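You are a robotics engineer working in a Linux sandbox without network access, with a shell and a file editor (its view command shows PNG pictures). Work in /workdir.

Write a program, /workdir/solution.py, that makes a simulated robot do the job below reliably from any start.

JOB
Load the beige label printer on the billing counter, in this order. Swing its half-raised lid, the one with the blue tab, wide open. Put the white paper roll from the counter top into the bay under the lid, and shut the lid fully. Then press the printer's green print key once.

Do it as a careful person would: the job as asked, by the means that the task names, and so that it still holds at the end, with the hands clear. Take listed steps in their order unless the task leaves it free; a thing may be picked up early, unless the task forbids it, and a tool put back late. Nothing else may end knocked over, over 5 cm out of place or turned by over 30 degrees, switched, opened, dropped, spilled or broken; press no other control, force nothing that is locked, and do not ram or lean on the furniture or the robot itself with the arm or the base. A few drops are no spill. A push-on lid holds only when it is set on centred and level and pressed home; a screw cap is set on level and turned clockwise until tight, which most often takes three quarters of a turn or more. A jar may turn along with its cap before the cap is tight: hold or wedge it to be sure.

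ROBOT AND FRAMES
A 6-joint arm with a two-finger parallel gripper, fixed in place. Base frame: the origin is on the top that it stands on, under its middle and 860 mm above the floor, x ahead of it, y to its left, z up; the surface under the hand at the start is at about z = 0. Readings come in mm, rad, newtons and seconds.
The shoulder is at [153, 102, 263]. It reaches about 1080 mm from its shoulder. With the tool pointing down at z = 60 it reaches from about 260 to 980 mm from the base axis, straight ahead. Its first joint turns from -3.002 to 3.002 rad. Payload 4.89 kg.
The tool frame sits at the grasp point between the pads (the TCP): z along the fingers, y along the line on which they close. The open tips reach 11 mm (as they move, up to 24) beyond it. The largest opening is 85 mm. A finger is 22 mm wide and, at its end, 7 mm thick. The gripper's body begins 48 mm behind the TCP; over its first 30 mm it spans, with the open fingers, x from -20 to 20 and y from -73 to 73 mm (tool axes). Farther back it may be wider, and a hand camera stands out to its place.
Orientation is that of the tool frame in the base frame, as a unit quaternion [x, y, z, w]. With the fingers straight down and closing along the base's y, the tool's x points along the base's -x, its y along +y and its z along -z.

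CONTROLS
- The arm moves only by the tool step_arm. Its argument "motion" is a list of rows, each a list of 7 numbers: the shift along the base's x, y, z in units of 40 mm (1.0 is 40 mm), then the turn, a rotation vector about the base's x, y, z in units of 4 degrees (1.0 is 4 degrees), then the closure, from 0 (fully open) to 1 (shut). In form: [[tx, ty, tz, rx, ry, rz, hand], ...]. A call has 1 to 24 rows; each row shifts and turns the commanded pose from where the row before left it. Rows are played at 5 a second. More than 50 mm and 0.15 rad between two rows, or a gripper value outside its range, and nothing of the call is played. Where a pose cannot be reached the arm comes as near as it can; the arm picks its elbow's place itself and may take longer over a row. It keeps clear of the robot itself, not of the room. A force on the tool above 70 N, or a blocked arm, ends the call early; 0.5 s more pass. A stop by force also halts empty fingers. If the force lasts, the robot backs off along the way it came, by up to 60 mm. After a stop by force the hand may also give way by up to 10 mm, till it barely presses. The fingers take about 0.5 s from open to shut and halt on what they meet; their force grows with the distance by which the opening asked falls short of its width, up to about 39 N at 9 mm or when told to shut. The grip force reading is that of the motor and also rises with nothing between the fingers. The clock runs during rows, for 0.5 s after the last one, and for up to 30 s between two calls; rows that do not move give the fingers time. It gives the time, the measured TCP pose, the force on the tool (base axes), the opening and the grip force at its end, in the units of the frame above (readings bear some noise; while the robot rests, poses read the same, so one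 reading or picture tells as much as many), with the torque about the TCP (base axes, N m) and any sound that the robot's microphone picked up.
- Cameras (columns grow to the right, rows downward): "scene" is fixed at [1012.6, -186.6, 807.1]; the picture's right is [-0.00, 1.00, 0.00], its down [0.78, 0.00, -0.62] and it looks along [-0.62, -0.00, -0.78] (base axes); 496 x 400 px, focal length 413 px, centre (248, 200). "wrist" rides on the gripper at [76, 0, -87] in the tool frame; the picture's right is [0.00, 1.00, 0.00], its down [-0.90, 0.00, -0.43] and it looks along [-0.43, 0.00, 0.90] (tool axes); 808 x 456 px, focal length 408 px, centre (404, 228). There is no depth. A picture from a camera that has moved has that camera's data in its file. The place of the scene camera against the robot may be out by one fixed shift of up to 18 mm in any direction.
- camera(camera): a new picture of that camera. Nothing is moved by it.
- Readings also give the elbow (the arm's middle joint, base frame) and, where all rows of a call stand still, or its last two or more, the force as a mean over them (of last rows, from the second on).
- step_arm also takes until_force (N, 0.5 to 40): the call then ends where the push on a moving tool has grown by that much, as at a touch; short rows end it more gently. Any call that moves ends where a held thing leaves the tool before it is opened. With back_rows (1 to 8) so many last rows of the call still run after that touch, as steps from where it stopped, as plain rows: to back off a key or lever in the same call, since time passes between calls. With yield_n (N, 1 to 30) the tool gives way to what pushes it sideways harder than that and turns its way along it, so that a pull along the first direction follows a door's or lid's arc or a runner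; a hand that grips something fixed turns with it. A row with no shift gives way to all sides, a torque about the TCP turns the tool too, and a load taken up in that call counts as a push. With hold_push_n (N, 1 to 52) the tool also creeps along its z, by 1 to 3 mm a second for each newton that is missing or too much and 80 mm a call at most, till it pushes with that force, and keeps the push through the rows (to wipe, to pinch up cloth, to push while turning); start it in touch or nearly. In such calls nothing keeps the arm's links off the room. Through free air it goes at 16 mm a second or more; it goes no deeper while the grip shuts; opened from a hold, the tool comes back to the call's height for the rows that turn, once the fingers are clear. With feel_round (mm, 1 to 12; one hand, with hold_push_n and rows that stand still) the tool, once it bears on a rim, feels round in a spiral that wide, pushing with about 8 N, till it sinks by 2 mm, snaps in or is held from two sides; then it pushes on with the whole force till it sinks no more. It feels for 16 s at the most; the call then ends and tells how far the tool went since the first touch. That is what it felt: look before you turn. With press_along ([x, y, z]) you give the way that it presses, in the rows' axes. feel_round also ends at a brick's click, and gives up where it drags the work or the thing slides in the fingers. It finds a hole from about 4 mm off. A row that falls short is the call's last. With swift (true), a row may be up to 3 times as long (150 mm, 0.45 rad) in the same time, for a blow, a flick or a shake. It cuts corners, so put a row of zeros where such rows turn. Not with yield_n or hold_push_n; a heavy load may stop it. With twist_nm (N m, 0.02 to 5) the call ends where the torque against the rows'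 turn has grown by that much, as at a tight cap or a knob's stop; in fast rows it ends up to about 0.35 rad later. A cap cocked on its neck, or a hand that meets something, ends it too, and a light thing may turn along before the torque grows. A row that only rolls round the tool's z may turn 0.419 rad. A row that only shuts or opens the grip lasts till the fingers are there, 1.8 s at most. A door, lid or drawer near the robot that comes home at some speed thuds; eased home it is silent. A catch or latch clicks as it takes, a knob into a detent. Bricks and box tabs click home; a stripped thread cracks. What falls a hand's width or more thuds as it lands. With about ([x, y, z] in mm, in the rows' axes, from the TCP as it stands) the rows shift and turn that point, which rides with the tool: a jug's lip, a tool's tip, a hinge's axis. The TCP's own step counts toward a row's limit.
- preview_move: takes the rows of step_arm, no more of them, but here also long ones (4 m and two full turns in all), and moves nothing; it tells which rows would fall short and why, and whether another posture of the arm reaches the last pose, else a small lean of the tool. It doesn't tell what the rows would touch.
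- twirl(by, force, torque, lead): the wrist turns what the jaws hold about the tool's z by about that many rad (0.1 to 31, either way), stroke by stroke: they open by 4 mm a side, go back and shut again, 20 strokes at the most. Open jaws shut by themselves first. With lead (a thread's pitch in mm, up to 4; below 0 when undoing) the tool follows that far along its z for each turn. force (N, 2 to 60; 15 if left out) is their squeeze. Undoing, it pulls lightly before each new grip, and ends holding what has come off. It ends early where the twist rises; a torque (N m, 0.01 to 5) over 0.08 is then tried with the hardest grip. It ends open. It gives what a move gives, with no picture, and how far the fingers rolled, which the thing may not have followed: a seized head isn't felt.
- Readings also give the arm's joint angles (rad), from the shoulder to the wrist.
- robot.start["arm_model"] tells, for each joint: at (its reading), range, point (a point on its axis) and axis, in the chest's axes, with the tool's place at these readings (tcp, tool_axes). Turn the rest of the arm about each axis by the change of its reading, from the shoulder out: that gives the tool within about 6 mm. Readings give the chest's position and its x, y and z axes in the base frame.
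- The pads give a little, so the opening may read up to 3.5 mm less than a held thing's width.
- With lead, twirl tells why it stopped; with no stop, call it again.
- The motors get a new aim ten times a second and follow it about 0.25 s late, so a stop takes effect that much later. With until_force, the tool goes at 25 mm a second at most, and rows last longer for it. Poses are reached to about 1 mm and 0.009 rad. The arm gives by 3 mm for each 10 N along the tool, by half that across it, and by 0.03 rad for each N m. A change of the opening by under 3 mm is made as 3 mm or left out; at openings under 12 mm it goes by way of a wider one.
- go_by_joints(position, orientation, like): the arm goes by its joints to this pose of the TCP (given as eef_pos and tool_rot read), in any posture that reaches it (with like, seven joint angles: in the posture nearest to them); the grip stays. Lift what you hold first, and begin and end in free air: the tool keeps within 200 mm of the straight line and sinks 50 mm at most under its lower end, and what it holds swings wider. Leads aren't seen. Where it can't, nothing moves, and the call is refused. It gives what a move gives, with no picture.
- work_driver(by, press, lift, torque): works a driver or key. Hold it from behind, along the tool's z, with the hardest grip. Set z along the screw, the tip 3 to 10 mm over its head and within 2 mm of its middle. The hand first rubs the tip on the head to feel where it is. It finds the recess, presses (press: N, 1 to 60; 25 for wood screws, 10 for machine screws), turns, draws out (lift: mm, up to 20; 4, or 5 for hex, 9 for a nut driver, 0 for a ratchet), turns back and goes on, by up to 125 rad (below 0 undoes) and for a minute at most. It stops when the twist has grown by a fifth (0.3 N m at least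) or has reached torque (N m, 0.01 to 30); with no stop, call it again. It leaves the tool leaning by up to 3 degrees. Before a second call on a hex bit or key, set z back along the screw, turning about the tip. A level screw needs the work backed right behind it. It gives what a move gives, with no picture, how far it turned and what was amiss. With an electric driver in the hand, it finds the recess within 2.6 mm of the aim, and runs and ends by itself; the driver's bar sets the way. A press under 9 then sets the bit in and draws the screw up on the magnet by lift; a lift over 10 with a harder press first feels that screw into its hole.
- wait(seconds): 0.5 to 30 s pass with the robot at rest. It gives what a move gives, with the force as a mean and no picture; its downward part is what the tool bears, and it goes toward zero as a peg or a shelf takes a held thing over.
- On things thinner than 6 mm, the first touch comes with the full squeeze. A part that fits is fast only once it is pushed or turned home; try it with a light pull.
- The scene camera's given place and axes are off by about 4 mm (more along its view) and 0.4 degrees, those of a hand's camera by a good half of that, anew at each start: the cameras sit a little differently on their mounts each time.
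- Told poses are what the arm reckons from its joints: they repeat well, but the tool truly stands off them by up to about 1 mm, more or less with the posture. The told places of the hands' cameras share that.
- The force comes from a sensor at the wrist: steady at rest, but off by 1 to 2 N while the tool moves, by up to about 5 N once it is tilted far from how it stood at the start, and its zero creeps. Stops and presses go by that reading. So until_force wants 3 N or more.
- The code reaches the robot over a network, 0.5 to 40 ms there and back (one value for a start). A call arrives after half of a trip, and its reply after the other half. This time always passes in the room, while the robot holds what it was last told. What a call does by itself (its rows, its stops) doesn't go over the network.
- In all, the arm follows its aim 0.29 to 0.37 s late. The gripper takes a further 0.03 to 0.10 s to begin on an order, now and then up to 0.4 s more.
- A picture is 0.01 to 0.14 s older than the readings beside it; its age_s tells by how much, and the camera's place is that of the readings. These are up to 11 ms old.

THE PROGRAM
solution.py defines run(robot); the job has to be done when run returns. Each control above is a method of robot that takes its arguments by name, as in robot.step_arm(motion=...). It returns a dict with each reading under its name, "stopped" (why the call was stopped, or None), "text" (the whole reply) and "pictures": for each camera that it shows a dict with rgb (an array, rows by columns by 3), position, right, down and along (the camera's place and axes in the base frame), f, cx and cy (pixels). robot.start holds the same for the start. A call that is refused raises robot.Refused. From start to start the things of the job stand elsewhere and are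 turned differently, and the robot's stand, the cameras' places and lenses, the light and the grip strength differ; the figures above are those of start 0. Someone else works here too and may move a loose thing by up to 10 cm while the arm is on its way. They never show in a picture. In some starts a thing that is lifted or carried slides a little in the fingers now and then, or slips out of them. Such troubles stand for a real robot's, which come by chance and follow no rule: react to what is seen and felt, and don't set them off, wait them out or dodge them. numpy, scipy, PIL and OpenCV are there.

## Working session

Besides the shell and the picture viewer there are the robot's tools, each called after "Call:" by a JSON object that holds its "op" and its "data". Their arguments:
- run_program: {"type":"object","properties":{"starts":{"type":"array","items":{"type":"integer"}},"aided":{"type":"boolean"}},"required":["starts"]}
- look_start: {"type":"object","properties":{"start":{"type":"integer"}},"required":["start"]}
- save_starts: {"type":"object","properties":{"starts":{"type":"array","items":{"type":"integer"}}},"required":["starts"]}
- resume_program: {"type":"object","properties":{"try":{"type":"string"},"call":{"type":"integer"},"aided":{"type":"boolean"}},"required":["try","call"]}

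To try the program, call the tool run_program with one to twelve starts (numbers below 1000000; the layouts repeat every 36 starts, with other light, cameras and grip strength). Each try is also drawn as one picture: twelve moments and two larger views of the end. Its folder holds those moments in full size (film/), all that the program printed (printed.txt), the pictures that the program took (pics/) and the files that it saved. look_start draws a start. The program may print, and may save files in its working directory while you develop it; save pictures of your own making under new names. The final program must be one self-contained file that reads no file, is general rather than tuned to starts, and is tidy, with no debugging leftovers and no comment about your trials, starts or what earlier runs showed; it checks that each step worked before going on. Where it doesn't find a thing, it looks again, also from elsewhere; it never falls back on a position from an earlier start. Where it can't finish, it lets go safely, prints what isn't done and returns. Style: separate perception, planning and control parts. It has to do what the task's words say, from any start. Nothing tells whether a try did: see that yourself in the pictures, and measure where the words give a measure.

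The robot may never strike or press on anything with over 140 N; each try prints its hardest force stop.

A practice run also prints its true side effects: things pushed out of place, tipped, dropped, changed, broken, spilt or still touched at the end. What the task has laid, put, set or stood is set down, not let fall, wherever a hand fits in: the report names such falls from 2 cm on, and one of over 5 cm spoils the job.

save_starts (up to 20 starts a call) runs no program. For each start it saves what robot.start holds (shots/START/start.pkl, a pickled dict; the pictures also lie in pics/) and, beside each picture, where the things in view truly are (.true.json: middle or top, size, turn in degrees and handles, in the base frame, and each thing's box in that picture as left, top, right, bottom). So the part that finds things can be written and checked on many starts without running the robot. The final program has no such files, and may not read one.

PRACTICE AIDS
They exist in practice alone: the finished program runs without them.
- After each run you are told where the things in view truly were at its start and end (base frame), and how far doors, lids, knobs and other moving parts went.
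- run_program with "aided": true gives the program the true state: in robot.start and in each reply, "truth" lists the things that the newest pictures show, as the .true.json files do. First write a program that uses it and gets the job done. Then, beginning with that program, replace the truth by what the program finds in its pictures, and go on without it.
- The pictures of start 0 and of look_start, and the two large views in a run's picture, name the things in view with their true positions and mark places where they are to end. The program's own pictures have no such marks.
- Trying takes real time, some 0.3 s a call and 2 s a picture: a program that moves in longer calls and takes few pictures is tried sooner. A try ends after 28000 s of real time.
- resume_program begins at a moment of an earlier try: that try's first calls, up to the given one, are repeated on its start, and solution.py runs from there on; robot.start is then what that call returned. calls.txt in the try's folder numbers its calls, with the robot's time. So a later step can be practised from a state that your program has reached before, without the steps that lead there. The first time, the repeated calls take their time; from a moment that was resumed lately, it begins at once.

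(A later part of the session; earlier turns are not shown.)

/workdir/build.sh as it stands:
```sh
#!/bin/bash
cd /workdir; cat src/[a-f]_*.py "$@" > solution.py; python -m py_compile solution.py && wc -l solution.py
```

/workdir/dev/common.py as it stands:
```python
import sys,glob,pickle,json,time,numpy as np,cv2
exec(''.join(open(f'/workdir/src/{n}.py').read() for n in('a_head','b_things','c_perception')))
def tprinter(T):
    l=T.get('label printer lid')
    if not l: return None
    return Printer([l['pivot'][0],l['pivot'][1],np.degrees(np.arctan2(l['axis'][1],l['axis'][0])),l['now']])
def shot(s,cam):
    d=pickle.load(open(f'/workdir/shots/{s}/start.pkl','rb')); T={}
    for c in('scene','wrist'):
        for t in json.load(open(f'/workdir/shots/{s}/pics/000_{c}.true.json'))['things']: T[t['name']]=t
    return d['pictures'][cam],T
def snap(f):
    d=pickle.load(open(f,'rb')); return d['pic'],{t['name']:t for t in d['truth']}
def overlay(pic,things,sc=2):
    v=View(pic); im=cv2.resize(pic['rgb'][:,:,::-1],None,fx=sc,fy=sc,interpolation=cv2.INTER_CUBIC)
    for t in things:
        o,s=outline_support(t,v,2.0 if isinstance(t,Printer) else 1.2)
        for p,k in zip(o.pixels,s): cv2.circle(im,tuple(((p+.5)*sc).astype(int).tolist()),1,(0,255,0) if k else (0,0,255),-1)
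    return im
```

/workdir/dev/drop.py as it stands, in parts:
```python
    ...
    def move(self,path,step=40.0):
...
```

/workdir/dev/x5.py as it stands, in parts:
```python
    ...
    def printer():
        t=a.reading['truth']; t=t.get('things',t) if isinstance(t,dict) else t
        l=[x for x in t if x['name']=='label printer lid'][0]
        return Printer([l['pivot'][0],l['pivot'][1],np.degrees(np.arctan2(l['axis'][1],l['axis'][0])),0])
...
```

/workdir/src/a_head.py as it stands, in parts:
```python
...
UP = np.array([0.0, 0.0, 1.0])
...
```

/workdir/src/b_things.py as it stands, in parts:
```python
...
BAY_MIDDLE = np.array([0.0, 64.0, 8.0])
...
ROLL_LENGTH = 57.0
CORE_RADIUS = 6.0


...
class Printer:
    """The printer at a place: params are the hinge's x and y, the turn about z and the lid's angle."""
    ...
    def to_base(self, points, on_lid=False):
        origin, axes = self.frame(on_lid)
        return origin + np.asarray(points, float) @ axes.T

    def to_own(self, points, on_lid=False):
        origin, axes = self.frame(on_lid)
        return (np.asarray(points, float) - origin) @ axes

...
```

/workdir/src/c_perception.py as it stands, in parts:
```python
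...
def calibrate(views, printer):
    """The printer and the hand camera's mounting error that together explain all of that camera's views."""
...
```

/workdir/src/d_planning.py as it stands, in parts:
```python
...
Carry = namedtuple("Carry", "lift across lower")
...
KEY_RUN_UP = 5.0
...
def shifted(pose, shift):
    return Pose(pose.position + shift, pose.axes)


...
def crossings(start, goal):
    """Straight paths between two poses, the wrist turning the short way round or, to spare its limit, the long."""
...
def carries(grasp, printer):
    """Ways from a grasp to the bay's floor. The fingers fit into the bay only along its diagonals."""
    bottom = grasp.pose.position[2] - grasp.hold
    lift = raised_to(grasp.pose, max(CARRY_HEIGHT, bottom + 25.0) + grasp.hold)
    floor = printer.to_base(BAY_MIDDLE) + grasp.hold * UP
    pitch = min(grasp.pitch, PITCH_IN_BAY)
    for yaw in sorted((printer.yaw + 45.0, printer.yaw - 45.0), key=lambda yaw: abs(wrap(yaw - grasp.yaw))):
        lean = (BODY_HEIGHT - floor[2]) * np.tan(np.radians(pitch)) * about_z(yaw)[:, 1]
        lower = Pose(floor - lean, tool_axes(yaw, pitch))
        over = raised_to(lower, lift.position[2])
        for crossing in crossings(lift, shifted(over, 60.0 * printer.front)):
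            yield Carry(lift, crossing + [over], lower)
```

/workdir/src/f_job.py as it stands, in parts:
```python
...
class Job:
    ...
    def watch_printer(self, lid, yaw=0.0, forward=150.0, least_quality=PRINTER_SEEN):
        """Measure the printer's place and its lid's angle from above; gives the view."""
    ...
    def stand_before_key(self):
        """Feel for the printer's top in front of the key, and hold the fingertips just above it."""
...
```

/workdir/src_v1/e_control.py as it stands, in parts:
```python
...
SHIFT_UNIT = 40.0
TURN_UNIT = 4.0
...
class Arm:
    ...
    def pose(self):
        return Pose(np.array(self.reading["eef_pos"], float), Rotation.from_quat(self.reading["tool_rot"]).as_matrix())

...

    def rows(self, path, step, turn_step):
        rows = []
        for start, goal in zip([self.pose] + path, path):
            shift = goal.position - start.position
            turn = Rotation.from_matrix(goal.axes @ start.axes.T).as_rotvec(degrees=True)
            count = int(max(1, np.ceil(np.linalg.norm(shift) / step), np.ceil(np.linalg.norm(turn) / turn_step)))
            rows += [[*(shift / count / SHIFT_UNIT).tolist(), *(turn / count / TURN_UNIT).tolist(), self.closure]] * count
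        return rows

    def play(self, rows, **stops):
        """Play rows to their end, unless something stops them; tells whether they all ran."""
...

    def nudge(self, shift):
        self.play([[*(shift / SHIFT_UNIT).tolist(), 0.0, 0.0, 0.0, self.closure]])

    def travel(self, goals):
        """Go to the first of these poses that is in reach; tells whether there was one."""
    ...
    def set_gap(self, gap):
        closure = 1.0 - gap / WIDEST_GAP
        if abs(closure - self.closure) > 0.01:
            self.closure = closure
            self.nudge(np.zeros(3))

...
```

Call:
{"op": "resume_program", "data": {"try": "022_start12", "call": 23}}

```text
start 12: the program ran to its end; ended at 153 s after 63 calls; force stops 0; side effects: none; picture: runs/030_start12/film.png
truly, at the start (base frame, mm): label printer lid middle [470.0, -306.0, 126.0], turned to 30.0 degrees (shut 0.0, open 100.0); thermal paper roll middle [546.0, 33.0, 29.0], turned 179.0 degrees; label printer roll bay top [470.0, -300.0, 8.0], turned 180.0 degrees; label printer print key middle [500.0, -202.0, 85.0], slid to -0.0 (shut 0.0, open 3.0); label printer middle [470.0, -213.0, 43.0], turned 180.0 degrees; label printer plug middle [440.0, -488.0, 150.0], turned 180.0 degrees; card reader pay key middle [690.0, -135.0, 38.0], slid to -0.0 (shut 0.0, open 3.0)
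truly, at the end (base frame, mm): label printer lid middle [470.0, -296.0, 92.0], turned to -0.0 degrees (shut 0.0, open 100.0); label printer print key middle [500.0, -202.0, 85.0], slid to -0.0 (shut 0.0, open 3.0); label printer middle [470.0, -213.0, 43.0], turned 180.0 degrees; card reader pay key middle [690.0, -135.0, 38.0], slid to -0.0 (shut 0.0, open 3.0); label printer plug middle [440.0, -488.0, 150.0], turned 180.0 degrees; card reader middle [710.0, -215.0, 48.0], turned 180.0 degrees; banknote middle [230.0, -30.0, 0.0], its own corners [[300.0, 2.0, 0.0], [160.0, 2.0, 0.0], [160.0, -62.0, 0.0], [300.0, -62.0, 0.0]], 100% lying open; label printer cord middle [442.0, -444.0, 35.0]
truly, parts that move: label printer lid turns from 0 (shut) to 100 (open) degrees: 30 at the start, -0 to 100 on the way, -0 at the end; label printer print key slides from 0 (shut) to 3 (open) mm: -0 at the start, -0 to 2.3 on the way, -0 at the end; card reader pay key slides from 0 (shut) to 3 (open) mm: -0 at the start, -0 to -0 on the way, -0 at the end
Done: the roll is in the printer, the lid is shut and a label has been printed.
```

```bash
cd /workdir; grep -v preview runs/030_start12/log.txt | sed -n '8,45p' | cut -c1-200
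```

```text
    find_rolls [((True, [546.4, 32.9, 28.6, 0.0, 0.0, -0.0]), 1.05), ((True, [533.7, 37.0, 62.1, 0.0, -19.4, 23.7]), 0.75)]
    grasps (240, [(-45, 0.0, 85.0, 51.0), (45, 0.0, 85.0, 51.0), (-60, 0.0, 85.0, 51.0)])
51.5 move<take_roll<_tk<bring_roll 17  [546.5, 33.3, 95.7] F [-0.3, 0.5, 0.3] gap 84.8 q7 2.15   
   picture 4 wrist
    roll_in_place True
54.1 feel<take_roll<_tk<bring_roll 5 {'until_force': 5.0} [546.9, 32.9, 51.9] F [0.1, 0.5, 0.0] gap 84.8 q7 2.149   
55.9 nudge<set_gap<take_roll<_tk 1  [546.9, 32.9, 52.2] F [-1.7, -0.1, 3.5] gap 56.0 q7 2.149   
58.0 move<bring_roll<load_roll 7  [545.7, 32.6, 162.8] F [-0.1, 0.3, -0.9] gap 56.0 q7 2.149   
61.7 move<bring_roll<load_roll 15  [515.1, -299.8, 162.7] F [-0.3, 0.5, -1.1] gap 56.0 q7 1.532   
63.7 feel<set_down<bring_roll<load_roll 11 {'until_force': 4.0} [515.5, -299.9, 137.0] F [0.2, 0.3, 1.1] gap 56.0 q7 1.531 stopped in row 4: the force on the tool changed by as much a  
65.3 bring_roll<load_roll 0 {'seconds': 1.0} [515.5, -300.0, 137.1] F [0.1, 0.4, 0.5] gap 56.0 q7 1.531   
68.8 move<put_back<bring_roll<load_roll 14  [546.2, 33.4, 163.4] F [-0.3, 1.0, -1.6] gap 56.0 q7 2.149   
74.3 feel<let_go<put_back<bring_roll 14 {'until_force': 4.0} [546.7, 32.7, 52.1] F [-0.4, 0.4, 1.0] gap 56.0 q7 2.147 stopped in row 13: the force on the tool changed by as much   
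75.4 nudge<set_gap<let_go<put_back 1  [546.7, 32.8, 52.0] F [-0.5, -0.2, 0.2] gap 62.8 q7 2.147   
79.5 move<travel<look_from<watch_printer 17  [469.7, -213.9, 330.6] F [0.3, 1.1, 0.3] gap 62.8 q7 0.796   
80.7 nudge<set_gap<look_from<watch_printer 1  [469.7, -213.8, 330.6] F [0.4, 0.9, 0.4] gap 84.8 q7 0.796   
   picture 5 wrist
    track_printer (('', [469.5, -363.7, -0.2, 99.9]), 0.84)
84.2 move<travel<look_from<look_down_on_roll 13  [546.9, 32.7, 218.8] F [-0.2, 0.4, 0.5] gap 84.8 q7 1.368   
   picture 6 wrist
    find_rolls [((True, [546.0, 32.6, 28.6, 0.0, 0.0, -0.0]), 1.03)]
    grasps (240, [(-45, 0.0, 85.0, 51.0), (45, 0.0, 85.0, 51.0), (-60, 0.0, 85.0, 51.0)])
89.3 move<take_roll<_tk<bring_roll 17  [545.5, 33.0, 95.9] F [-0.2, 0.4, 0.9] gap 84.8 q7 2.15   
   picture 7 wrist
    roll_in_place True
91.9 feel<take_roll<_tk<bring_roll 5 {'until_force': 5.0} [546.2, 32.6, 50.9] F [-0.8, -0.7, 0.3] gap 84.8 q7 2.15   
94.1 nudge<set_gap<take_roll<_tk 1  [546.3, 32.7, 51.0] F [-0.3, 0.8, 0.0] gap 56.0 q7 2.147   
96.2 move<bring_roll<load_roll 7  [545.8, 32.5, 163.6] F [0.2, 0.5, -0.1] gap 56.0 q7 2.149   
99.9 move<bring_roll<load_roll 15  [470.3, -300.4, 162.4] F [-0.1, 0.2, -0.4] gap 56.0 q7 1.463   
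105.1 feel<set_down<bring_roll<load_roll 11 {'until_force': 4.0} [470.6, -298.7, 58.9] F [-0.4, 0.3, 1.1] gap 56.0 q7 1.461 stopped in row 11: the force on the tool changed by as much   
106.2 nudge<set_gap<set_down<bring_roll 1  [470.6, -298.7, 58.9] F [-0.5, 0.6, 0.6] gap 62.8 q7 1.461   
110.4 move<travel<look_from<watch_printer 17  [470.2, -214.5, 330.7] F [-0.7, 0.1, 0.4] gap 62.8 q7 0.799   
111.5 nudge<set_gap<look_from<watch_printer 1  [470.2, -214.5, 330.7] F [-0.2, 0.3, 0.8] gap 84.8 q7 0.799   
   picture 8 wrist
    track_printer (('', [469.3, -363.3, -0.3, 99.9]), 0.91)
    bay_is_loaded True
112.8 nudge<set_gap<push_lid<shut_lid 1  [470.2, -214.5, 330.7] F [0.0, 0.4, 0.3] gap 60.0 q7 0.799   
115.4 move<push_lid<shut_lid 9  [468.5, -416.8, 265.8] F [-0.1, 0.7, 0.4] gap 60.0 q7 0.548   
```

```bash
cd /workdir; ./build.sh; awk 'length>120{print FILENAME": "FNR": "length}' src/*.py; python - <<'E'
import ast,re,collections
s=open('/workdir/solution.py').read(); t=ast.parse(s)
names=set()
for n in ast.walk(t):
    if isinstance(n,(ast.FunctionDef,ast.ClassDef)): names.add(n.name)
    if isinstance(n,ast.Name) and isinstance(n.ctx,ast.Store): names.add(n.id)
    if isinstance(n,ast.Attribute) and isinstance(n.ctx,ast.Store): names.add(n.attr)
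    if isinstance(n,ast.arg): names.add(n.arg)
for n in sorted(names):
    if len(re.findall(r'\b'+n+r'\b',s))<2: print('unused',n)
E
python -m pyflakes solution.py 2>&1 | head; cat dev/sum.sh
```

```text
1086 solution.py
src/e_control.py: 39: 122
unused CORE_RADIUS
unused run
python3.13: No module named pyflakes
#!/bin/bash
# summary of the logs of one run number
for d in /workdir/runs/$1_start*; do echo "== $(basename $d): $(cat $d/printed.txt | tr '\n' '|' | cut -c1-300)"; grep -E "push_key|thud|crack|left the tool|leaves|70 N|blocked" $d/log.txt | cut -c1-190; done
```

```bash
cd /workdir; ls shots | sort -n | tr '\n' ' '; cat > dev/t12.py <<'E'
import sys,os; sys.path.insert(0,'/workdir/dev')
from common import *
for s in sorted(map(int,os.listdir('shots'))):
    if s>25: continue
    _,T=shot(s,'scene'); P=tprinter(T); r=T.get('thermal paper roll')
    if P and r: print(s,P.to_own(r['centre']).round()[:2].tolist(),end='; ')
E
python dev/t12.py
```

```text
0 1 2 3 4 5 6 7 8 9 10 11 12 13 14 15 16 17 18 19 20 21 22 23 24 25 0 [284.0, 315.0]; 1 [320.0, 463.0]; 2 [288.0, 501.0]; 3 [-116.0, 426.0]; 4 [-15.0, 425.0]; 5 [-67.0, 409.0]; 6 [281.0, 303.0]; 7 [127.0, 265.0]; 8 [313.0, 369.0]; 9 [64.0, 496.0]; 10 [-45.0, 366.0]; 11 [142.0, 257.0]; 12 [76.0, 397.0]; 13 [241.0, 313.0]; 14 [90.0, 478.0]; 15 [-117.0, 387.0]; 16 [-85.0, 431.0]; 17 [60.0, 402.0]; 18 [124.0, 429.0]; 19 [110.0, 270.0]; 20 [294.0, 493.0]; 21 [-103.0, 402.0]; 22 [146.0, 365.0]; 23 [-29.0, 461.0]; 24 [-124.0, 463.0]; 25 [-52.0, 405.0]; 
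```

```bash
cd /workdir; python - <<'E'
def sub(f,a,b):
    s=open(f).read(); assert s.count(a)==1,(f,a,s.count(a)); open(f,'w').write(s.replace(a,b))
sub('src/b_things.py','CORE_RADIUS = 6.0\n','')
sub('src/e_control.py','''            rows += [[*(shift / count / SHIFT_UNIT).tolist(), *(turn / count / TURN_UNIT).tolist(), self.closure]] * count
''','''            rows += [self.row(shift / count, turn / count)] * count
''')
sub('src/e_control.py','''    def rows(self, path, step, turn_step):
''','''    def row(self, shift, turn):
        return [*(shift / SHIFT_UNIT).tolist(), *(turn / TURN_UNIT).tolist(), self.closure]

    def rows(self, path, step, turn_step):
        """Rows that lead along a path with no shift and no turn larger than these steps."""
''')
sub('src/e_control.py','''    def nudge(self, shift):
        self.play([[*(shift / SHIFT_UNIT).tolist(), 0.0, 0.0, 0.0, self.closure]])

''','')
sub('src/e_control.py','self.nudge(np.zeros(3))','self.play([self.row(np.zeros(3), np.zeros(3))])')
sub('src/d_planning.py','''    floor = printer.to_base(BAY_MIDDLE) + grasp.hold * UP
''','''    clear_of_lid = shifted(lift, max(0.0, BAY_MIDDLE[1] - printer.to_own(lift.position)[1]) * printer.front)
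    floor = printer.to_base(BAY_MIDDLE) + grasp.hold * UP
''')
sub('src/d_planning.py','''        for crossing in crossings(lift, shifted(over, 60.0 * printer.front)):
            yield Carry(lift, crossing + [over], lower)''','''        for crossing in crossings(clear_of_lid, shifted(over, 60.0 * printer.front)):
            yield Carry(lift, [clear_of_lid] + crossing + [over], lower)''')
E
grep -n "nudge" src/e_control.py src/f_job.py; ./build.sh dev/log.py; rm -rf src_v2; cp -r src src_v2
```

```text
1118 solution.py
```

Call:
{"op": "run_program", "data": {"starts": [51,55,57,58,60,40,52,36]}}

```text
start 51: the program ran to its end; ended at 112 s after 64 calls; force stops 0; side effects: none; picture: runs/031_start51/film.png
truly, at the start (base frame, mm): label printer lid middle [46.0, -548.0, 126.0], turned to 30.0 degrees (shut 0.0, open 100.0); thermal paper roll middle [195.0, -233.0, 29.0], turned -138.0 degrees; label printer roll bay top [50.0, -544.0, 8.0], turned 135.0 degrees; label printer print key middle [140.0, -496.0, 85.0], slid to -0.0 (shut 0.0, open 3.0); label printer plug middle [-104.0, -656.0, 150.0], turned 135.0 degrees; card reader plug middle [87.0, -847.0, 150.0], turned 135.0 degrees; label printer middle [111.0, -483.0, 43.0], turned 135.0 degrees; label printer cord middle [-72.0, -626.0, 35.0]
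truly, at the end (base frame, mm): label printer lid middle [52.0, -542.0, 92.0], turned to -0.0 degrees (shut 0.0, open 100.0); label printer print key middle [140.0, -496.0, 85.0], slid to -0.0 (shut 0.0, open 3.0); label printer middle [111.0, -483.0, 43.0], turned 135.0 degrees; card reader pay key middle [322.0, -583.0, 38.0], slid to -0.0 (shut 0.0, open 3.0); label printer plug middle [-104.0, -656.0, 150.0], turned 135.0 degrees; card reader middle [279.0, -654.0, 48.0], turned 135.0 degrees; label printer cord middle [-72.0, -626.0, 35.0]; banknote middle [71.0, -184.0, 0.0], its own corners [[143.0, -211.0, 0.0], [44.0, -112.0, 0.0], [-1.0, -157.0, 0.0], [98.0, -256.0, 0.0]], 100% lying open; voucher card middle [446.0, -474.0, 1.0], turned 143.0 degrees; card reader plug middle [87.0, -847.0, 150.0], turned 135.0 degrees
truly, parts that move: label printer lid turns from 0 (shut) to 100 (open) degrees: 30 at the start, -0 to 100 on the way, -0 at the end; label printer print key slides from 0 (shut) to 3 (open) mm: -0 at the start, -0 to 2.5 on the way, -0 at the end; card reader pay key slides from 0 (shut) to 3 (open) mm: -0 at the start, -0 to -0 on the way, -0 at the end
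Done: the roll is in the printer, the lid is shut and a label has been printed.

start 55: the program ran to its end; ended at 109 s after 62 calls; force stops 0; side effects: none; picture: runs/031_start55/film.png
truly, at the start (base frame, mm): label printer lid middle [469.0, -305.0, 126.0], turned to 30.0 degrees (shut 0.0, open 100.0); thermal paper roll middle [579.0, -94.0, 29.0], turned 8.0 degrees; label printer print key middle [499.0, -201.0, 85.0], slid to -0.0 (shut 0.0, open 3.0)
truly, at the end (base frame, mm): label printer lid middle [469.0, -296.0, 92.0], turned to -0.0 degrees (shut 0.0, open 100.0); label printer print key middle [499.0, -201.0, 85.0], slid to -0.0 (shut 0.0, open 3.0); label printer middle [469.0, -212.0, 43.0], turned -180.0 degrees; card reader pay key middle [689.0, -135.0, 38.0], slid to -0.0 (shut 0.0, open 3.0); label printer plug middle [439.0, -487.0, 150.0], turned -180.0 degrees; card reader middle [709.0, -215.0, 48.0], turned -180.0 degrees; banknote middle [229.0, -30.0, 0.0], its own corners [[299.0, 2.0, 0.0], [159.0, 2.0, 0.0], [159.0, -62.0, 0.0], [299.0, -62.0, 0.0]], 100% lying open; label printer cord middle [441.0, -444.0, 35.0]
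truly, parts that move: label printer lid turns from 0 (shut) to 100 (open) degrees: 30 at the start, -0 to 100 on the way, -0 at the end; label printer print key slides from 0 (shut) to 3 (open) mm: -0 at the start, -0 to 3 on the way, -0 at the end; card reader pay key slides from 0 (shut) to 3 (open) mm: -0 at the start, -0 to -0 on the way, -0 at the end
Done: the roll is in the printer, the lid is shut and a label has been printed.

start 57: the program ran to its end; ended at 111 s after 62 calls; force stops 0; side effects: none; picture: runs/031_start57/film.png
truly, at the start (base frame, mm): label printer lid middle [548.0, 45.0, 126.0], turned to 30.0 degrees (shut 0.0, open 100.0); thermal paper roll middle [233.0, 216.0, 29.0], turned 95.0 degrees; label printer print key middle [496.0, 140.0, 85.0], slid to -0.0 (shut 0.0, open 3.0); voucher card middle [474.0, 445.0, 1.0], turned -127.0 degrees; card reader pay key middle [583.0, 322.0, 38.0], slid to -0.0 (shut 0.0, open 3.0); soap bar middle [594.0, 594.0, 14.0], turned -55.0 degrees
truly, at the end (base frame, mm): label printer lid middle [542.0, 52.0, 92.0], turned to -0.0 degrees (shut 0.0, open 100.0); label printer print key middle [496.0, 140.0, 85.0], slid to -0.0 (shut 0.0, open 3.0); label printer middle [483.0, 111.0, 43.0], turned -135.0 degrees; card reader pay key middle [583.0, 322.0, 38.0], slid to -0.0 (shut 0.0, open 3.0); label printer plug middle [656.0, -104.0, 150.0], turned -135.0 degrees; card reader middle [654.0, 279.0, 48.0], turned -135.0 degrees; banknote middle [184.0, 71.0, 0.0], its own corners [[211.0, 143.0, 0.0], [112.0, 44.0, 0.0], [157.0, -1.0, 0.0], [256.0, 98.0, 0.0]], 100% lying open; label printer cord middle [626.0, -72.0, 35.0]; voucher card middle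 [474.0, 445.0, 1.0], turned -127.0 degrees; card reader plug middle [847.0, 87.0, 150.0], turned -135.0 degrees
truly, parts that move: label printer lid turns from 0 (shut) to 100 (open) degrees: 30 at the start, -0 to 100 on the way, -0 at the end; label printer print key slides from 0 (shut) to 3 (open) mm: -0 at the start, -0 to 2.7 on the way, -0 at the end; card reader pay key slides from 0 (shut) to 3 (open) mm: -0 at the start, -0 to -0 on the way, -0 at the end
Done: the roll is in the printer, the lid is shut and a label has been printed.

start 58: the program ran to its end; ended at 114 s after 63 calls; force stops 0; side effects: none; picture: runs/031_start58/film.png
truly, at the start (base frame, mm): label printer lid middle [470.0, -356.0, 126.0], turned to 30.0 degrees (shut 0.0, open 100.0); thermal paper roll middle [616.0, -49.0, 29.0], turned -99.0 degrees; label printer roll bay top [470.0, -350.0, 8.0], turned 180.0 degrees; label printer print key middle [500.0, -252.0, 85.0], slid to -0.0 (shut 0.0, open 3.0); label printer plug middle [440.0, -538.0, 150.0], turned 180.0 degrees; note checker plug middle [130.0, -538.0, 150.0], turned 180.0 degrees; label printer middle [470.0, -263.0, 43.0], turned 180.0 degrees; label printer cord middle [442.0, -494.0, 35.0]; note checker middle [130.0, -360.0, 65.0], turned 180.0 degrees; note checker cord middle [132.0, -502.0, 37.0]; card reader plug middle [710.0, -538.0, 150.0], turned 180.0 degrees
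truly, at the end (base frame, mm): label printer lid middle [470.0, -347.0, 92.0], turned to -0.0 degrees (shut 0.0, open 100.0); label printer print key middle [500.0, -253.0, 85.0], slid to -0.0 (shut 0.0, open 3.0); label printer middle [470.0, -263.0, 43.0], turned 180.0 degrees; card reader pay key middle [690.0, -185.0, 38.0], slid to -0.0 (shut 0.0, open 3.0); label printer plug middle [440.0, -538.0, 150.0], turned 180.0 degrees; card reader middle [710.0, -265.0, 48.0], turned 180.0 degrees; banknote middle [230.0, -80.0, 0.0], its own corners [[300.0, -48.0, 0.0], [160.0, -48.0, 0.0], [160.0, -112.0, 0.0], [300.0, -112.0, 0.0]], 100% lying open; label printer cord middle [442.0, -494.0, 35.0]; voucher card middle [700.0, -20.0, 1.0], turned -172.0 degrees
truly, parts that move: label printer lid turns from 0 (shut) to 100 (open) degrees: 30 at the start, -0 to 100 on the way, -0 at the end; label printer print key slides from 0 (shut) to 3 (open) mm: -0 at the start, -0 to 3 on the way, -0 at the end; card reader pay key slides from 0 (shut) to 3 (open) mm: -0 at the start, -0 to -0 on the way, -0 at the end
Done: the roll is in the printer, the lid is shut and a label has been printed.

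start 60: the program ran to its end; ended at 113 s after 62 calls; force stops 0; side effects: none; picture: runs/031_start60/film.png
truly, at the start (base frame, mm): label printer lid middle [469.0, -355.0, 126.0], turned to 30.0 degrees (shut 0.0, open 100.0); thermal paper roll middle [345.0, 49.0, 29.0], turned 136.0 degrees; label printer roll bay top [469.0, -350.0, 8.0], turned -180.0 degrees; label printer print key middle [499.0, -251.0, 85.0], slid to -0.0 (shut 0.0, open 3.0); card reader pay key middle [689.0, -185.0, 38.0], slid to -0.0 (shut 0.0, open 3.0); voucher card middle [699.0, -20.0, 1.0], turned -172.0 degrees; label printer middle [469.0, -262.0, 43.0], turned -180.0 degrees; card reader middle [709.0, -265.0, 48.0], turned -180.0 degrees
truly, at the end (base frame, mm): label printer lid middle [469.0, -346.0, 92.0], turned to -0.0 degrees (shut 0.0, open 100.0); label printer print key middle [499.0, -251.0, 85.0], slid to -0.0 (shut 0.0, open 3.0); label printer middle [469.0, -262.0, 43.0], turned -180.0 degrees; card reader pay key middle [689.0, -185.0, 38.0], slid to -0.0 (shut 0.0, open 3.0); label printer plug middle [439.0, -537.0, 150.0], turned -180.0 degrees; card reader middle [709.0, -265.0, 48.0], turned -180.0 degrees; banknote middle [229.0, -80.0, 0.0], its own corners [[299.0, -48.0, 0.0], [159.0, -48.0, 0.0], [159.0, -112.0, 0.0], [299.0, -112.0, 0.0]], 100% lying open; label printer cord middle [441.0, -494.0, 35.0]
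truly, parts that move: label printer lid turns from 0 (shut) to 100 (open) degrees: 30 at the start, -0 to 100 on the way, -0 at the end; label printer print key slides from 0 (shut) to 3 (open) mm: -0 at the start, -0 to 2 on the way, -0 at the end; card reader pay key slides from 0 (shut) to 3 (open) mm: -0 at the start, -0 to -0 on the way, -0 at the end; lost drawer slides from 0 (shut) to 336 (open) mm: 0 at the start, 0 to 0 on the way, 0 at the end; pens drawer slides from 0 (shut) to 336 (open) mm: 0 at the start, 0 to 0 on the way, 0 at the end
Done: the roll is in the printer, the lid is shut and a label has been printed.

start 40: the program ran to its end; ended at 114 s after 62 calls; force stops 0; side effects: none; picture: runs/031_start40/film.png
truly, at the start (base frame, mm): label printer lid middle [420.0, -306.0, 126.0], turned to 30.0 degrees (shut 0.0, open 100.0); thermal paper roll middle [405.0, 61.0, 29.0], turned 165.0 degrees; label printer roll bay top [420.0, -300.0, 8.0], turned 180.0 degrees; label printer print key middle [450.0, -202.0, 85.0], slid to -0.0 (shut 0.0, open 3.0); voucher card middle [650.0, 30.0, 1.0], turned -172.0 degrees; card reader pay key middle [640.0, -135.0, 38.0], slid to -0.0 (shut 0.0, open 3.0); label printer middle [420.0, -213.0, 43.0], turned 180.0 degrees
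truly, at the end (base frame, mm): label printer lid middle [420.0, -297.0, 92.0], turned to -0.0 degrees (shut 0.0, open 100.0); label printer print key middle [450.0, -202.0, 85.0], slid to -0.0 (shut 0.0, open 3.0); label printer middle [420.0, -213.0, 43.0], turned 180.0 degrees; card reader pay key middle [640.0, -135.0, 38.0], slid to -0.0 (shut 0.0, open 3.0); label printer plug middle [390.0, -488.0, 150.0], turned 180.0 degrees; card reader middle [660.0, -215.0, 48.0], turned 180.0 degrees; banknote middle [180.0, -30.0, 0.0], its own corners [[250.0, 2.0, 0.0], [110.0, 2.0, 0.0], [110.0, -62.0, 0.0], [250.0, -62.0, 0.0]], 100% lying open; label printer cord middle [392.0, -444.0, 35.0]; voucher card middle [650.0, 30.0, 1.0], turned -172.0 degrees
truly, parts that move: label printer lid turns from 0 (shut) to 100 (open) degrees: 30 at the start, -0 to 100 on the way, -0 at the end; label printer print key slides from 0 (shut) to 3 (open) mm: -0 at the start, -0 to 2.8 on the way, -0 at the end; card reader pay key slides from 0 (shut) to 3 (open) mm: -0 at the start, -0 to -0 on the way, -0 at the end
Done: the roll is in the printer, the lid is shut and a label has been printed.

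start 52: the program ran to its end; ended at 113 s after 62 calls; force stops 0; side effects: none; picture: runs/031_start52/film.png
truly, at the start (base frame, mm): label printer lid middle [469.0, -355.0, 126.0], turned to 30.0 degrees (shut 0.0, open 100.0); thermal paper roll middle [384.0, 17.0, 29.0], turned 154.0 degrees; label printer roll bay top [469.0, -350.0, 8.0], turned -180.0 degrees; label printer print key middle [499.0, -251.0, 85.0], slid to -0.0 (shut 0.0, open 3.0); label printer plug middle [439.0, -537.0, 150.0], turned -180.0 degrees; card reader plug middle [709.0, -537.0, 150.0], turned -180.0 degrees; label printer cord middle [441.0, -494.0, 35.0]; label printer middle [469.0, -262.0, 43.0], turned -180.0 degrees
truly, at the end (base frame, mm): label printer lid middle [469.0, -346.0, 92.0], turned to -0.0 degrees (shut 0.0, open 100.0); label printer print key middle [499.0, -251.0, 85.0], slid to -0.0 (shut 0.0, open 3.0); label printer middle [469.0, -262.0, 43.0], turned -180.0 degrees; card reader pay key middle [689.0, -185.0, 38.0], slid to -0.0 (shut 0.0, open 3.0); label printer plug middle [439.0, -537.0, 150.0], turned -180.0 degrees; card reader middle [709.0, -265.0, 48.0], turned -180.0 degrees; banknote middle [229.0, -80.0, 0.0], its own corners [[299.0, -48.0, 0.0], [159.0, -48.0, 0.0], [159.0, -112.0, 0.0], [299.0, -112.0, 0.0]], 100% lying open; label printer cord middle [441.0, -494.0, 35.0]; voucher card middle [699.0, -20.0, 1.0], turned -172.0 degrees
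truly, parts that move: label printer lid turns from 0 (shut) to 100 (open) degrees: 30 at the start, -0 to 100 on the way, -0 at the end; label printer print key slides from 0 (shut) to 3 (open) mm: -0 at the start, -0 to 2.3 on the way, -0 at the end; card reader pay key slides from 0 (shut) to 3 (open) mm: -0 at the start, -0 to -0 on the way, -0 at the end; pens drawer slides from 0 (shut) to 336 (open) mm: 0 at the start, 0 to 0 on the way, 0 at the end; lost drawer slides from 0 (shut) to 336 (open) mm: 0 at the start, 0 to 0 on the way, 0 at the end
Done: the roll is in the printer, the lid is shut and a label has been printed.

start 36: the program ran to its end; ended at 113 s after 62 calls; force stops 0; side effects: none; picture: runs/031_start36/film.png
truly, at the start (base frame, mm): label printer lid middle [470.0, -356.0, 126.0], turned to 30.0 degrees (shut 0.0, open 100.0); thermal paper roll middle [754.0, -99.0, 29.0], turned -162.0 degrees; label printer roll bay top [470.0, -350.0, 8.0], turned 180.0 degrees; label printer print key middle [500.0, -252.0, 85.0], slid to -0.0 (shut 0.0, open 3.0); label printer plug middle [440.0, -538.0, 150.0], turned 180.0 degrees; note checker plug middle [130.0, -538.0, 150.0], turned 180.0 degrees; note checker middle [130.0, -360.0, 65.0], turned 180.0 degrees; label printer cord middle [442.0, -494.0, 35.0]; note checker cord middle [132.0, -502.0, 37.0]
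truly, at the end (base frame, mm): label printer lid middle [470.0, -346.0, 92.0], turned to -0.0 degrees (shut 0.0, open 100.0); label printer print key middle [500.0, -252.0, 85.0], slid to -0.0 (shut 0.0, open 3.0); label printer middle [470.0, -263.0, 43.0], turned 180.0 degrees; card reader pay key middle [690.0, -185.0, 38.0], slid to -0.0 (shut 0.0, open 3.0); label printer plug middle [440.0, -538.0, 150.0], turned 180.0 degrees; card reader middle [710.0, -265.0, 48.0], turned 180.0 degrees; banknote middle [230.0, -80.0, 0.0], its own corners [[300.0, -48.0, 0.0], [160.0, -48.0, 0.0], [160.0, -112.0, 0.0], [300.0, -112.0, 0.0]], 100% lying open; label printer cord middle [442.0, -494.0, 35.0]; voucher card middle [700.0, -20.0, 1.0], turned -172.0 degrees
truly, parts that move: label printer lid turns from 0 (shut) to 100 (open) degrees: 30 at the start, -0 to 100 on the way, -0 at the end; label printer print key slides from 0 (shut) to 3 (open) mm: -0 at the start, -0 to 2.7 on the way, -0 at the end; card reader pay key slides from 0 (shut) to 3 (open) mm: -0 at the start, -0 to -0 on the way, -0 at the end
Done: the roll is in the printer, the lid is shut and a label has been printed.
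```

```bash
cd /workdir; dev/sum.sh 031 | cut -c1-170; grep -h "track_printer" runs/031_*/log.txt | sed 's/.*), //' | sort | head -8
```

```text
== 031_start36: Done: the roll is in the printer, the lid is shut and a label has been printed.|
106.2 move<push_key<press_key 9  [500.4, -238.3, 110.6] F [-1.4, 3.1, 0.0] gap 0.0 q7 0.372  click 
108.1 move<push_key<press_key 6  [500.7, -230.0, 110.8] F [-0.6, 0.5, -0.4] gap 0.0 q7 0.384   
== 031_start40: Done: the roll is in the printer, the lid is shut and a label has been printed.|
107.0 move<push_key<press_key 9  [452.1, -188.9, 111.5] F [1.4, 1.9, 1.3] gap 0.0 q7 0.375  click 
108.9 move<push_key<press_key 6  [452.1, -179.4, 110.9] F [0.1, -1.2, 0.3] gap 0.0 q7 0.393   
== 031_start51: Done: the roll is in the printer, the lid is shut and a label has been printed.|
105.3 move<push_key<press_key 9  [151.6, -488.4, 111.1] F [1.8, 1.4, 0.0] gap 0.0 q7 0.26  click 
107.2 move<push_key<press_key 6  [157.2, -482.7, 111.1] F [0.0, -0.2, -0.2] gap 0.0 q7 0.271   
== 031_start52: Done: the roll is in the printer, the lid is shut and a label has been printed.|
106.0 move<push_key<press_key 9  [499.8, -238.0, 111.5] F [0.2, 1.8, 0.0] gap 0.0 q7 0.372  click 
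107.9 move<push_key<press_key 6  [500.7, -229.5, 111.1] F [0.3, -0.2, -0.3] gap 0.0 q7 0.386   
== 031_start55: Done: the roll is in the printer, the lid is shut and a label has been printed.|
102.8 move<push_key<press_key 9  [501.4, -189.0, 111.4] F [-0.1, 3.0, 1.2] gap 0.0 q7 0.442  click 
104.6 move<push_key<press_key 6  [500.9, -181.1, 111.2] F [0.7, -0.8, 0.0] gap 0.0 q7 0.454   
== 031_start57: Done: the roll is in the printer, the lid is shut and a label has been printed.|
104.6 move<push_key<press_key 9  [488.1, 150.9, 111.5] F [-1.3, 1.8, 0.4] gap 0.0 q7 0.391  click 
106.5 move<push_key<press_key 6  [483.4, 156.7, 111.2] F [0.3, -0.7, 0.1] gap 0.0 q7 0.407   
== 031_start58: Done: the roll is in the printer, the lid is shut and a label has been printed.|
105.3 move<push_key<press_key 9  [500.7, -237.7, 111.6] F [2.0, 0.4, 0.1] gap 0.0 q7 0.367   
106.8 move<push_key<press_key 4  [500.4, -240.5, 111.5] F [1.2, 3.5, 1.2] gap 0.0 q7 0.363  click 
108.9 move<push_key<press_key 7  [501.6, -230.0, 111.6] F [-0.3, -1.6, 0.9] gap 0.0 q7 0.382   
== 031_start60: Done: the roll is in the printer, the lid is shut and a label has been printed.|
106.6 move<push_key<press_key 9  [500.7, -237.1, 110.7] F [-0.2, 2.2, -0.2] gap 0.0 q7 0.367  click 
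108.5 move<push_key<press_key 6  [499.7, -228.7, 111.7] F [-0.4, -0.3, -0.3] gap 0.0 q7 0.377   
0.22)
0.23)
0.23)
0.24)
0.24)
0.25)
0.27)
0.27)
```

View /workdir/runs/031_start51/film.png

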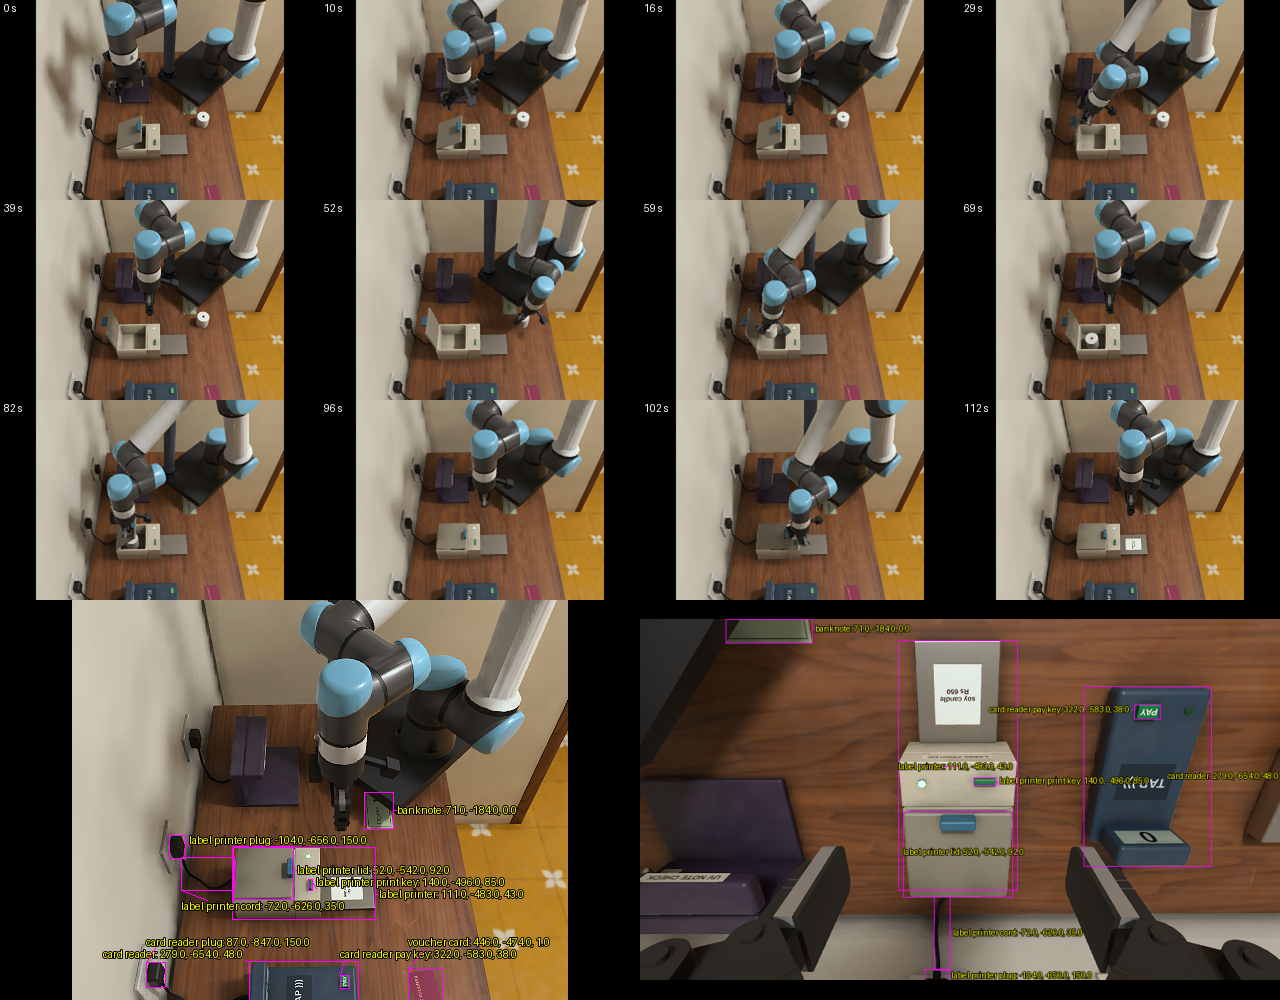

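```bash
cd /workdir; ls runs | cut -c1-3 | sort | uniq -c | tr '\n' ' '; echo; ls runs/031_start58; for d in runs/0[01]*; do c=$(grep -c click $d/log.txt 2>/dev/null); [ -n "$c" ] && [ "$c" != 1 ] && echo "$d clicks=$c"; done; cat dev/xk.py | head -40
```

```text
      1 003       1 004       1 005       8 006       2 007       5 008       1 009       1 010       6 011       1 012       1 013       1 014       1 015       6 016       8 017      12 018       1 019       1 020       1 021       1 022       1 023       1 024       1 025       1 026       1 027       1 028       1 029       1 030       8 031 
calls.txt
film
film.png
log.txt
pics
printed.txt
solution.py
runs/008_start10 clicks=0
runs/008_start12 clicks=0
runs/008_start2 clicks=0
runs/008_start5 clicks=0
runs/008_start7 clicks=0
runs/011_start15 clicks=2
runs/011_start20 clicks=2
runs/011_start21 clicks=2
runs/011_start24 clicks=2
runs/011_start4 clicks=2
runs/016_start21 clicks=0


class K:
    def __init__(s,robot,P,off):
        s.a=Arm(robot); s.P=P; s.off=np.array(off,float); s.a.picture('wrist')
    def key(s):
        t=s.a.reading.get('truth') or []
        t=t.get('things',t) if isinstance(t,dict) else t
        return [x.get('now') for x in t if x['name']=='label printer print key']
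    def at(s,p,yaw,pitch=0): return tips_at(s.P.to_base(p),tool_axes(s.P.yaw+yaw,pitch),0.0)
    def lab(s):
        v=View(s.a.picture('scene'),s.off)
        w=lambda us: np.median(v.sample(WHITE,v.project(s.P.to_base([(u,y,12) for u in us for y in (235,245,255,265)]))))
        return bool(w((-10,0,10))-w((-41,41))>0.3)
    def show(s,tag): a=s.a; print(tag,a.reading['time'],s.P.to_own(a.pose.position)[1:].round(1),a.reading['wrist_force'],s.key(),a.reading.get('heard') or '',s.lab())
    def ready(s,yaw,rise,first=3):
        a=s.a; a.set_gap(0.0); a.move([s.at((30,181.5,110),yaw)]); a.feel([s.at((30,181.5,78),yaw)],4.0,step=2.0); a.nudge(rise*UP); a.nudge(-first*s.P.front)
```

```bash
cd /workdir; for s in 15 20; do grep -E "key" runs/011_start$s/log.txt | cut -c1-170 | tail -9; echo; done; cat runs/016_start21/printed.txt; tail -12 runs/016_start21/log.txt | cut -c1-200; cat dev/x7.py dev/x6.py | head -60
```

```text
104.3 nudge<slide_key<press_key 1  [151.8, -485.7, 111.0] F [0.7, 0.9, 0.5] gap 0.0 q7 0.703   
105.1 nudge<slide_key<press_key 1  [151.3, -486.4, 112.1] F [0.0, 0.5, -0.5] gap 0.0 q7 0.702   
105.9 nudge<slide_key<press_key 1  [151.3, -486.5, 112.1] F [0.0, 0.1, 0.1] gap 0.0 q7 0.702   
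106.7 nudge<slide_key<press_key 1  [150.8, -486.9, 112.0] F [0.6, 1.1, 0.3] gap 0.0 q7 0.702   
107.5 nudge<slide_key<press_key 1  [150.2, -487.5, 111.9] F [1.6, 1.1, 0.0] gap 0.0 q7 0.7   
108.3 nudge<slide_key<press_key 1  [149.7, -488.0, 111.9] F [1.6, 1.7, -0.1] gap 0.0 q7 0.698   
109.1 nudge<slide_key<press_key 1  [149.2, -488.3, 111.8] F [2.2, 1.4, 0.7] gap 0.0 q7 0.698  click 
109.9 nudge<slide_key<press_key 1  [148.8, -488.8, 111.8] F [2.5, 1.7, 0.4] gap 0.0 q7 0.696   
110.8 move<shift<slide_key<press_key 2  [148.2, -489.8, 116.5] F [0.7, 2.6, 9.0] gap 0.0 q7 0.7 stopped in row 2: the force on the tool passed its limit at  click, click 

102.5 nudge<slide_key<press_key 1  [498.4, -235.4, 110.6] F [-0.2, -0.1, -0.3] gap 0.0 q7 0.81   
103.3 nudge<slide_key<press_key 1  [498.9, -236.2, 110.7] F [-0.1, -0.2, -0.6] gap 0.0 q7 0.81   
104.1 nudge<slide_key<press_key 1  [498.9, -236.2, 110.7] F [-0.2, -0.3, -0.7] gap 0.0 q7 0.81   
105.0 nudge<slide_key<press_key 1  [498.4, -237.5, 110.6] F [0.6, 1.0, -0.5] gap 0.0 q7 0.806   
105.8 nudge<slide_key<press_key 1  [498.7, -238.1, 110.9] F [-1.0, 1.3, -0.5] gap 0.0 q7 0.806   
106.7 nudge<slide_key<press_key 1  [498.8, -238.1, 110.8] F [-1.1, 1.4, -0.5] gap 0.0 q7 0.806   
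107.5 nudge<slide_key<press_key 1  [498.8, -239.5, 111.2] F [-0.9, 2.5, -0.4] gap 0.0 q7 0.805  click 
108.5 nudge<slide_key<press_key 1  [499.3, -241.3, 116.1] F [-3.4, -0.1, 11.7] gap 0.0 q7 0.803  click 
109.5 move<shift<slide_key<press_key 2  [498.3, -232.6, 110.9] F [-0.2, -0.3, -0.2] gap 0.0 q7 0.812   

Done: the roll is in the printer, the lid is shut and a label has been printed.
   preview 6 every row is in reach
95.7 nudge<set_gap<stand_before_key<press_key 1  [446.2, 146.0, 329.8] F [0.4, -0.5, -0.1] gap 0.0 q7 0.824   
98.8 move<stand_before_key<press_key 12  [480.8, 157.9, 128.7] F [0.0, 0.2, 0.1] gap 0.0 q7 0.396   
101.9 feel<stand_before_key<press_key 14 {'until_force': 4.0} [480.4, 158.0, 108.6] F [0.2, -0.1, 0.5] gap 0.0 q7 0.401 stopped in row 13: the force on the tool changed by as much   
102.9 move<shift<stand_before_key<press_key 2  [480.5, 157.9, 110.9] F [0.0, -0.2, -0.3] gap 0.0 q7 0.4   
107.2 move<push_key<press_key 18  [481.6, 157.7, 111.0] F [0.0, -0.4, -0.1] gap 0.0 q7 0.4   
   preview 5 every row is in reach
110.5 move<travel<look_from<watch_printer 13  [432.4, 160.1, 329.7] F [-0.1, -0.1, 0.0] gap 0.0 q7 0.857   
111.9 nudge<set_gap<look_from<watch_printer 1  [432.5, 160.1, 329.6] F [-0.1, -0.2, 0.2] gap 85.2 q7 0.857   
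   picture 11 wrist
    track_printer (('', [588.4, 5.3, 45.1, 0.3]), 1.0)
    label_shows True


def run(robot):
    job=Job(robot); job.printer=P=Printer([469.2,-363.5,0,100]); a=job.arm; a.move([Pose(np.array([320.,-200,330]),tool_axes(0))])
    for xy in [(150,-200),(140,-170),(175,-215),(170,160)]:
        place=np.array([*xy,28.5]); oy=outward_yaw(place)
        for pitch in (22,35,48):
            ok=[]; why=set()
            for d in (-60,-30,0,30,60):
                pose=Pose(place+22*UP,tool_axes(oy+d,pitch))
                ok.append(int(a.route(shifted(pose,45*UP),[pose,shifted(pose,112*UP)]) is not None))
                if not ok[-1] and d==0:
                    for r in routes(a.pose,shifted(pose,45*UP)): why.add(robot.preview_move(motion=a.rows(r+[pose],np.inf,np.inf))['text'][17:170])
            print(xy,pitch,''.join(map(str,ok)),why or '')


def run(robot):
    job=Job(robot); job.locate_printer(); P=job.printer
    for u,v in [(-240,334),(-190,330),(405,460),(400,420),(230,394),(220,229),(-340,54),(400,250),(600,350)]:
        for yaw in (0,50):
            place=P.to_base((u,v,28))
            view=job.look_from([Pose(place+190*UP,tool_axes(P.yaw+yaw))])
            if view: print((u,v,yaw),[(s.thing.upright,s.thing.params.round().astype(int).tolist(),round(float(s.quality),2)) for s in find_rolls(view,P,place,180.0)])
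```

```bash
cd /workdir; tail -16 runs/031_start51/calls.txt | cut -c1-120; grep track_printer runs/031_start51/log.txt | tail -2; cat > dev/xk2.py <<'E'

def run(robot):
    job=Job(robot); job.printer=Printer([5.4,-589.0,-45,0]); a=job.arm
    views=[]
    for yaw,f in ((90,120),(-90,120),(0,150)):
        views.append(job.watch_printer(0.0,yaw,f,0.4)); job.printer,job.mounting=calibrate(views,job.printer)
    for depth in (4.5,5.5,7.0,7.0,8.0,7.0,9.0):
        job.watch_printer(0.0,forward=200.0); P=job.printer
        job.stand_before_key(); c=a.clicks; start=a.pose
        for d in (4.5,depth):
            a.move([shifted(start,-(KEY_RUN_UP+d)*P.front)],step=1.2)
        z=a.pose.position[2]-start.position[2]; F=a.reading['wrist_force']; c1=a.clicks-c
        a.move([start],step=2.0)
        print(depth,'rise',round(z,1),F,'clicks',c1,a.clicks-c,P.params.round(1))
E
./build.sh dev/xk2.py
```

```text
49 89.4 s step_arm
50 89.4 s preview_move
51 92.6 s step_arm
52 94.1 s step_arm
53 94.1 s camera
54 94.3 s preview_move
55 95.7 s step_arm
56 98.8 s step_arm
57 101.8 s step_arm
58 102.9 s step_arm
59 105.3 s step_arm
60 107.2 s step_arm
61 107.2 s preview_move
62 110.4 s step_arm
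63 111.9 s step_arm
64 111.9 s camera
    track_printer (('', [5.0, -589.4, -45.1, 0.7]), 0.92)
    track_printer (('', [4.5, -589.6, -45.1, 0.9]), 1.0)
1101 solution.py
```

Call:
{"op": "resume_program", "data": {"try": "031_start51", "call": 53}}

```text
start 51: the program ran to its end; ended at 243 s after 94 calls; force stops 1, the hardest at 70 N; side effects: none; picture: runs/032_start51/film.png
truly, at the start (base frame, mm): label printer lid middle [46.0, -548.0, 126.0], turned to 30.0 degrees (shut 0.0, open 100.0); thermal paper roll middle [195.0, -233.0, 29.0], turned -138.0 degrees; label printer roll bay top [50.0, -544.0, 8.0], turned 135.0 degrees; label printer print key middle [140.0, -496.0, 85.0], slid to -0.0 (shut 0.0, open 3.0); label printer plug middle [-104.0, -656.0, 150.0], turned 135.0 degrees; card reader plug middle [87.0, -847.0, 150.0], turned 135.0 degrees; label printer middle [111.0, -483.0, 43.0], turned 135.0 degrees; label printer cord middle [-72.0, -626.0, 35.0]
truly, at the end (base frame, mm): label printer lid middle [40.0, -550.0, 92.0], turned to -0.0 degrees (shut 0.0, open 100.0); thermal paper roll middle [33.0, -552.0, 37.0], turned -141.0 degrees; label printer print key middle [131.0, -508.0, 85.0], slid to -0.0 (shut 0.0, open 3.0); label printer middle [102.0, -493.0, 43.0], turned 132.0 degrees; card reader pay key middle [322.0, -583.0, 38.0], slid to -0.0 (shut 0.0, open 3.0); card reader middle [279.0, -654.0, 48.0], turned 135.0 degrees; label printer cord middle [-80.0, -630.0, 35.0]; label printer plug middle [-104.0, -656.0, 150.0], turned 135.0 degrees; voucher card middle [446.0, -474.0, 1.0], turned 143.0 degrees; card reader cord middle [132.0, -807.0, 30.0]; banknote middle [71.0, -184.0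, 0.0], its own corners [[143.0, -211.0, 0.0], [44.0, -112.0, 0.0], [-1.0, -157.0, 0.0], [98.0, -256.0, 0.0]], 100% lying open; card reader plug middle [87.0, -847.0, 150.0], turned 135.0 degrees; note checker middle [-198.0, -311.0, 65.0], turned 135.0 degrees
truly, parts that move: label printer lid turns from 0 (shut) to 100 (open) degrees: 30 at the start, -0 to 100 on the way, -0 at the end; label printer print key slides from 0 (shut) to 3 (open) mm: -0 at the start, -0 to 3 on the way, -0 at the end; card reader pay key slides from 0 (shut) to 3 (open) mm: -0 at the start, -0 to -0 on the way, -0 at the end
4.5 rise -0.3 [3.0, 2.7, -0.3] clicks 1 1 [   4.8 -588.9  -45.     0.7]
5.5 rise 0.4 [2.7, 2.7, 2.3] clicks 1 1 [   4.8 -589.4  -45.     0.9]
7.0 rise 1.2 [1.8, 1.2, -1.2] clicks 5 5 [   4.7 -589.2  -45.1    0.9]
7.0 rise 0.7 [2.5, 1.7, 1.3] clicks 2 2 [   1.  -590.8  -45.8    0.9]
8.0 rise 0.2 [3.4, 2.2, 0.2] clicks 1 1 [  -1.4 -592.1  -46.2    0.9]
7.0 rise 0.1 [2.8, 2.3, 0.9] clicks 1 1 [  -3.7 -592.9  -46.6    0.7]
9.0 rise -0.1 [3.6, 2.5, 0.3] clicks 1 1 [  -5.9 -594.   -47.     0.8]
```

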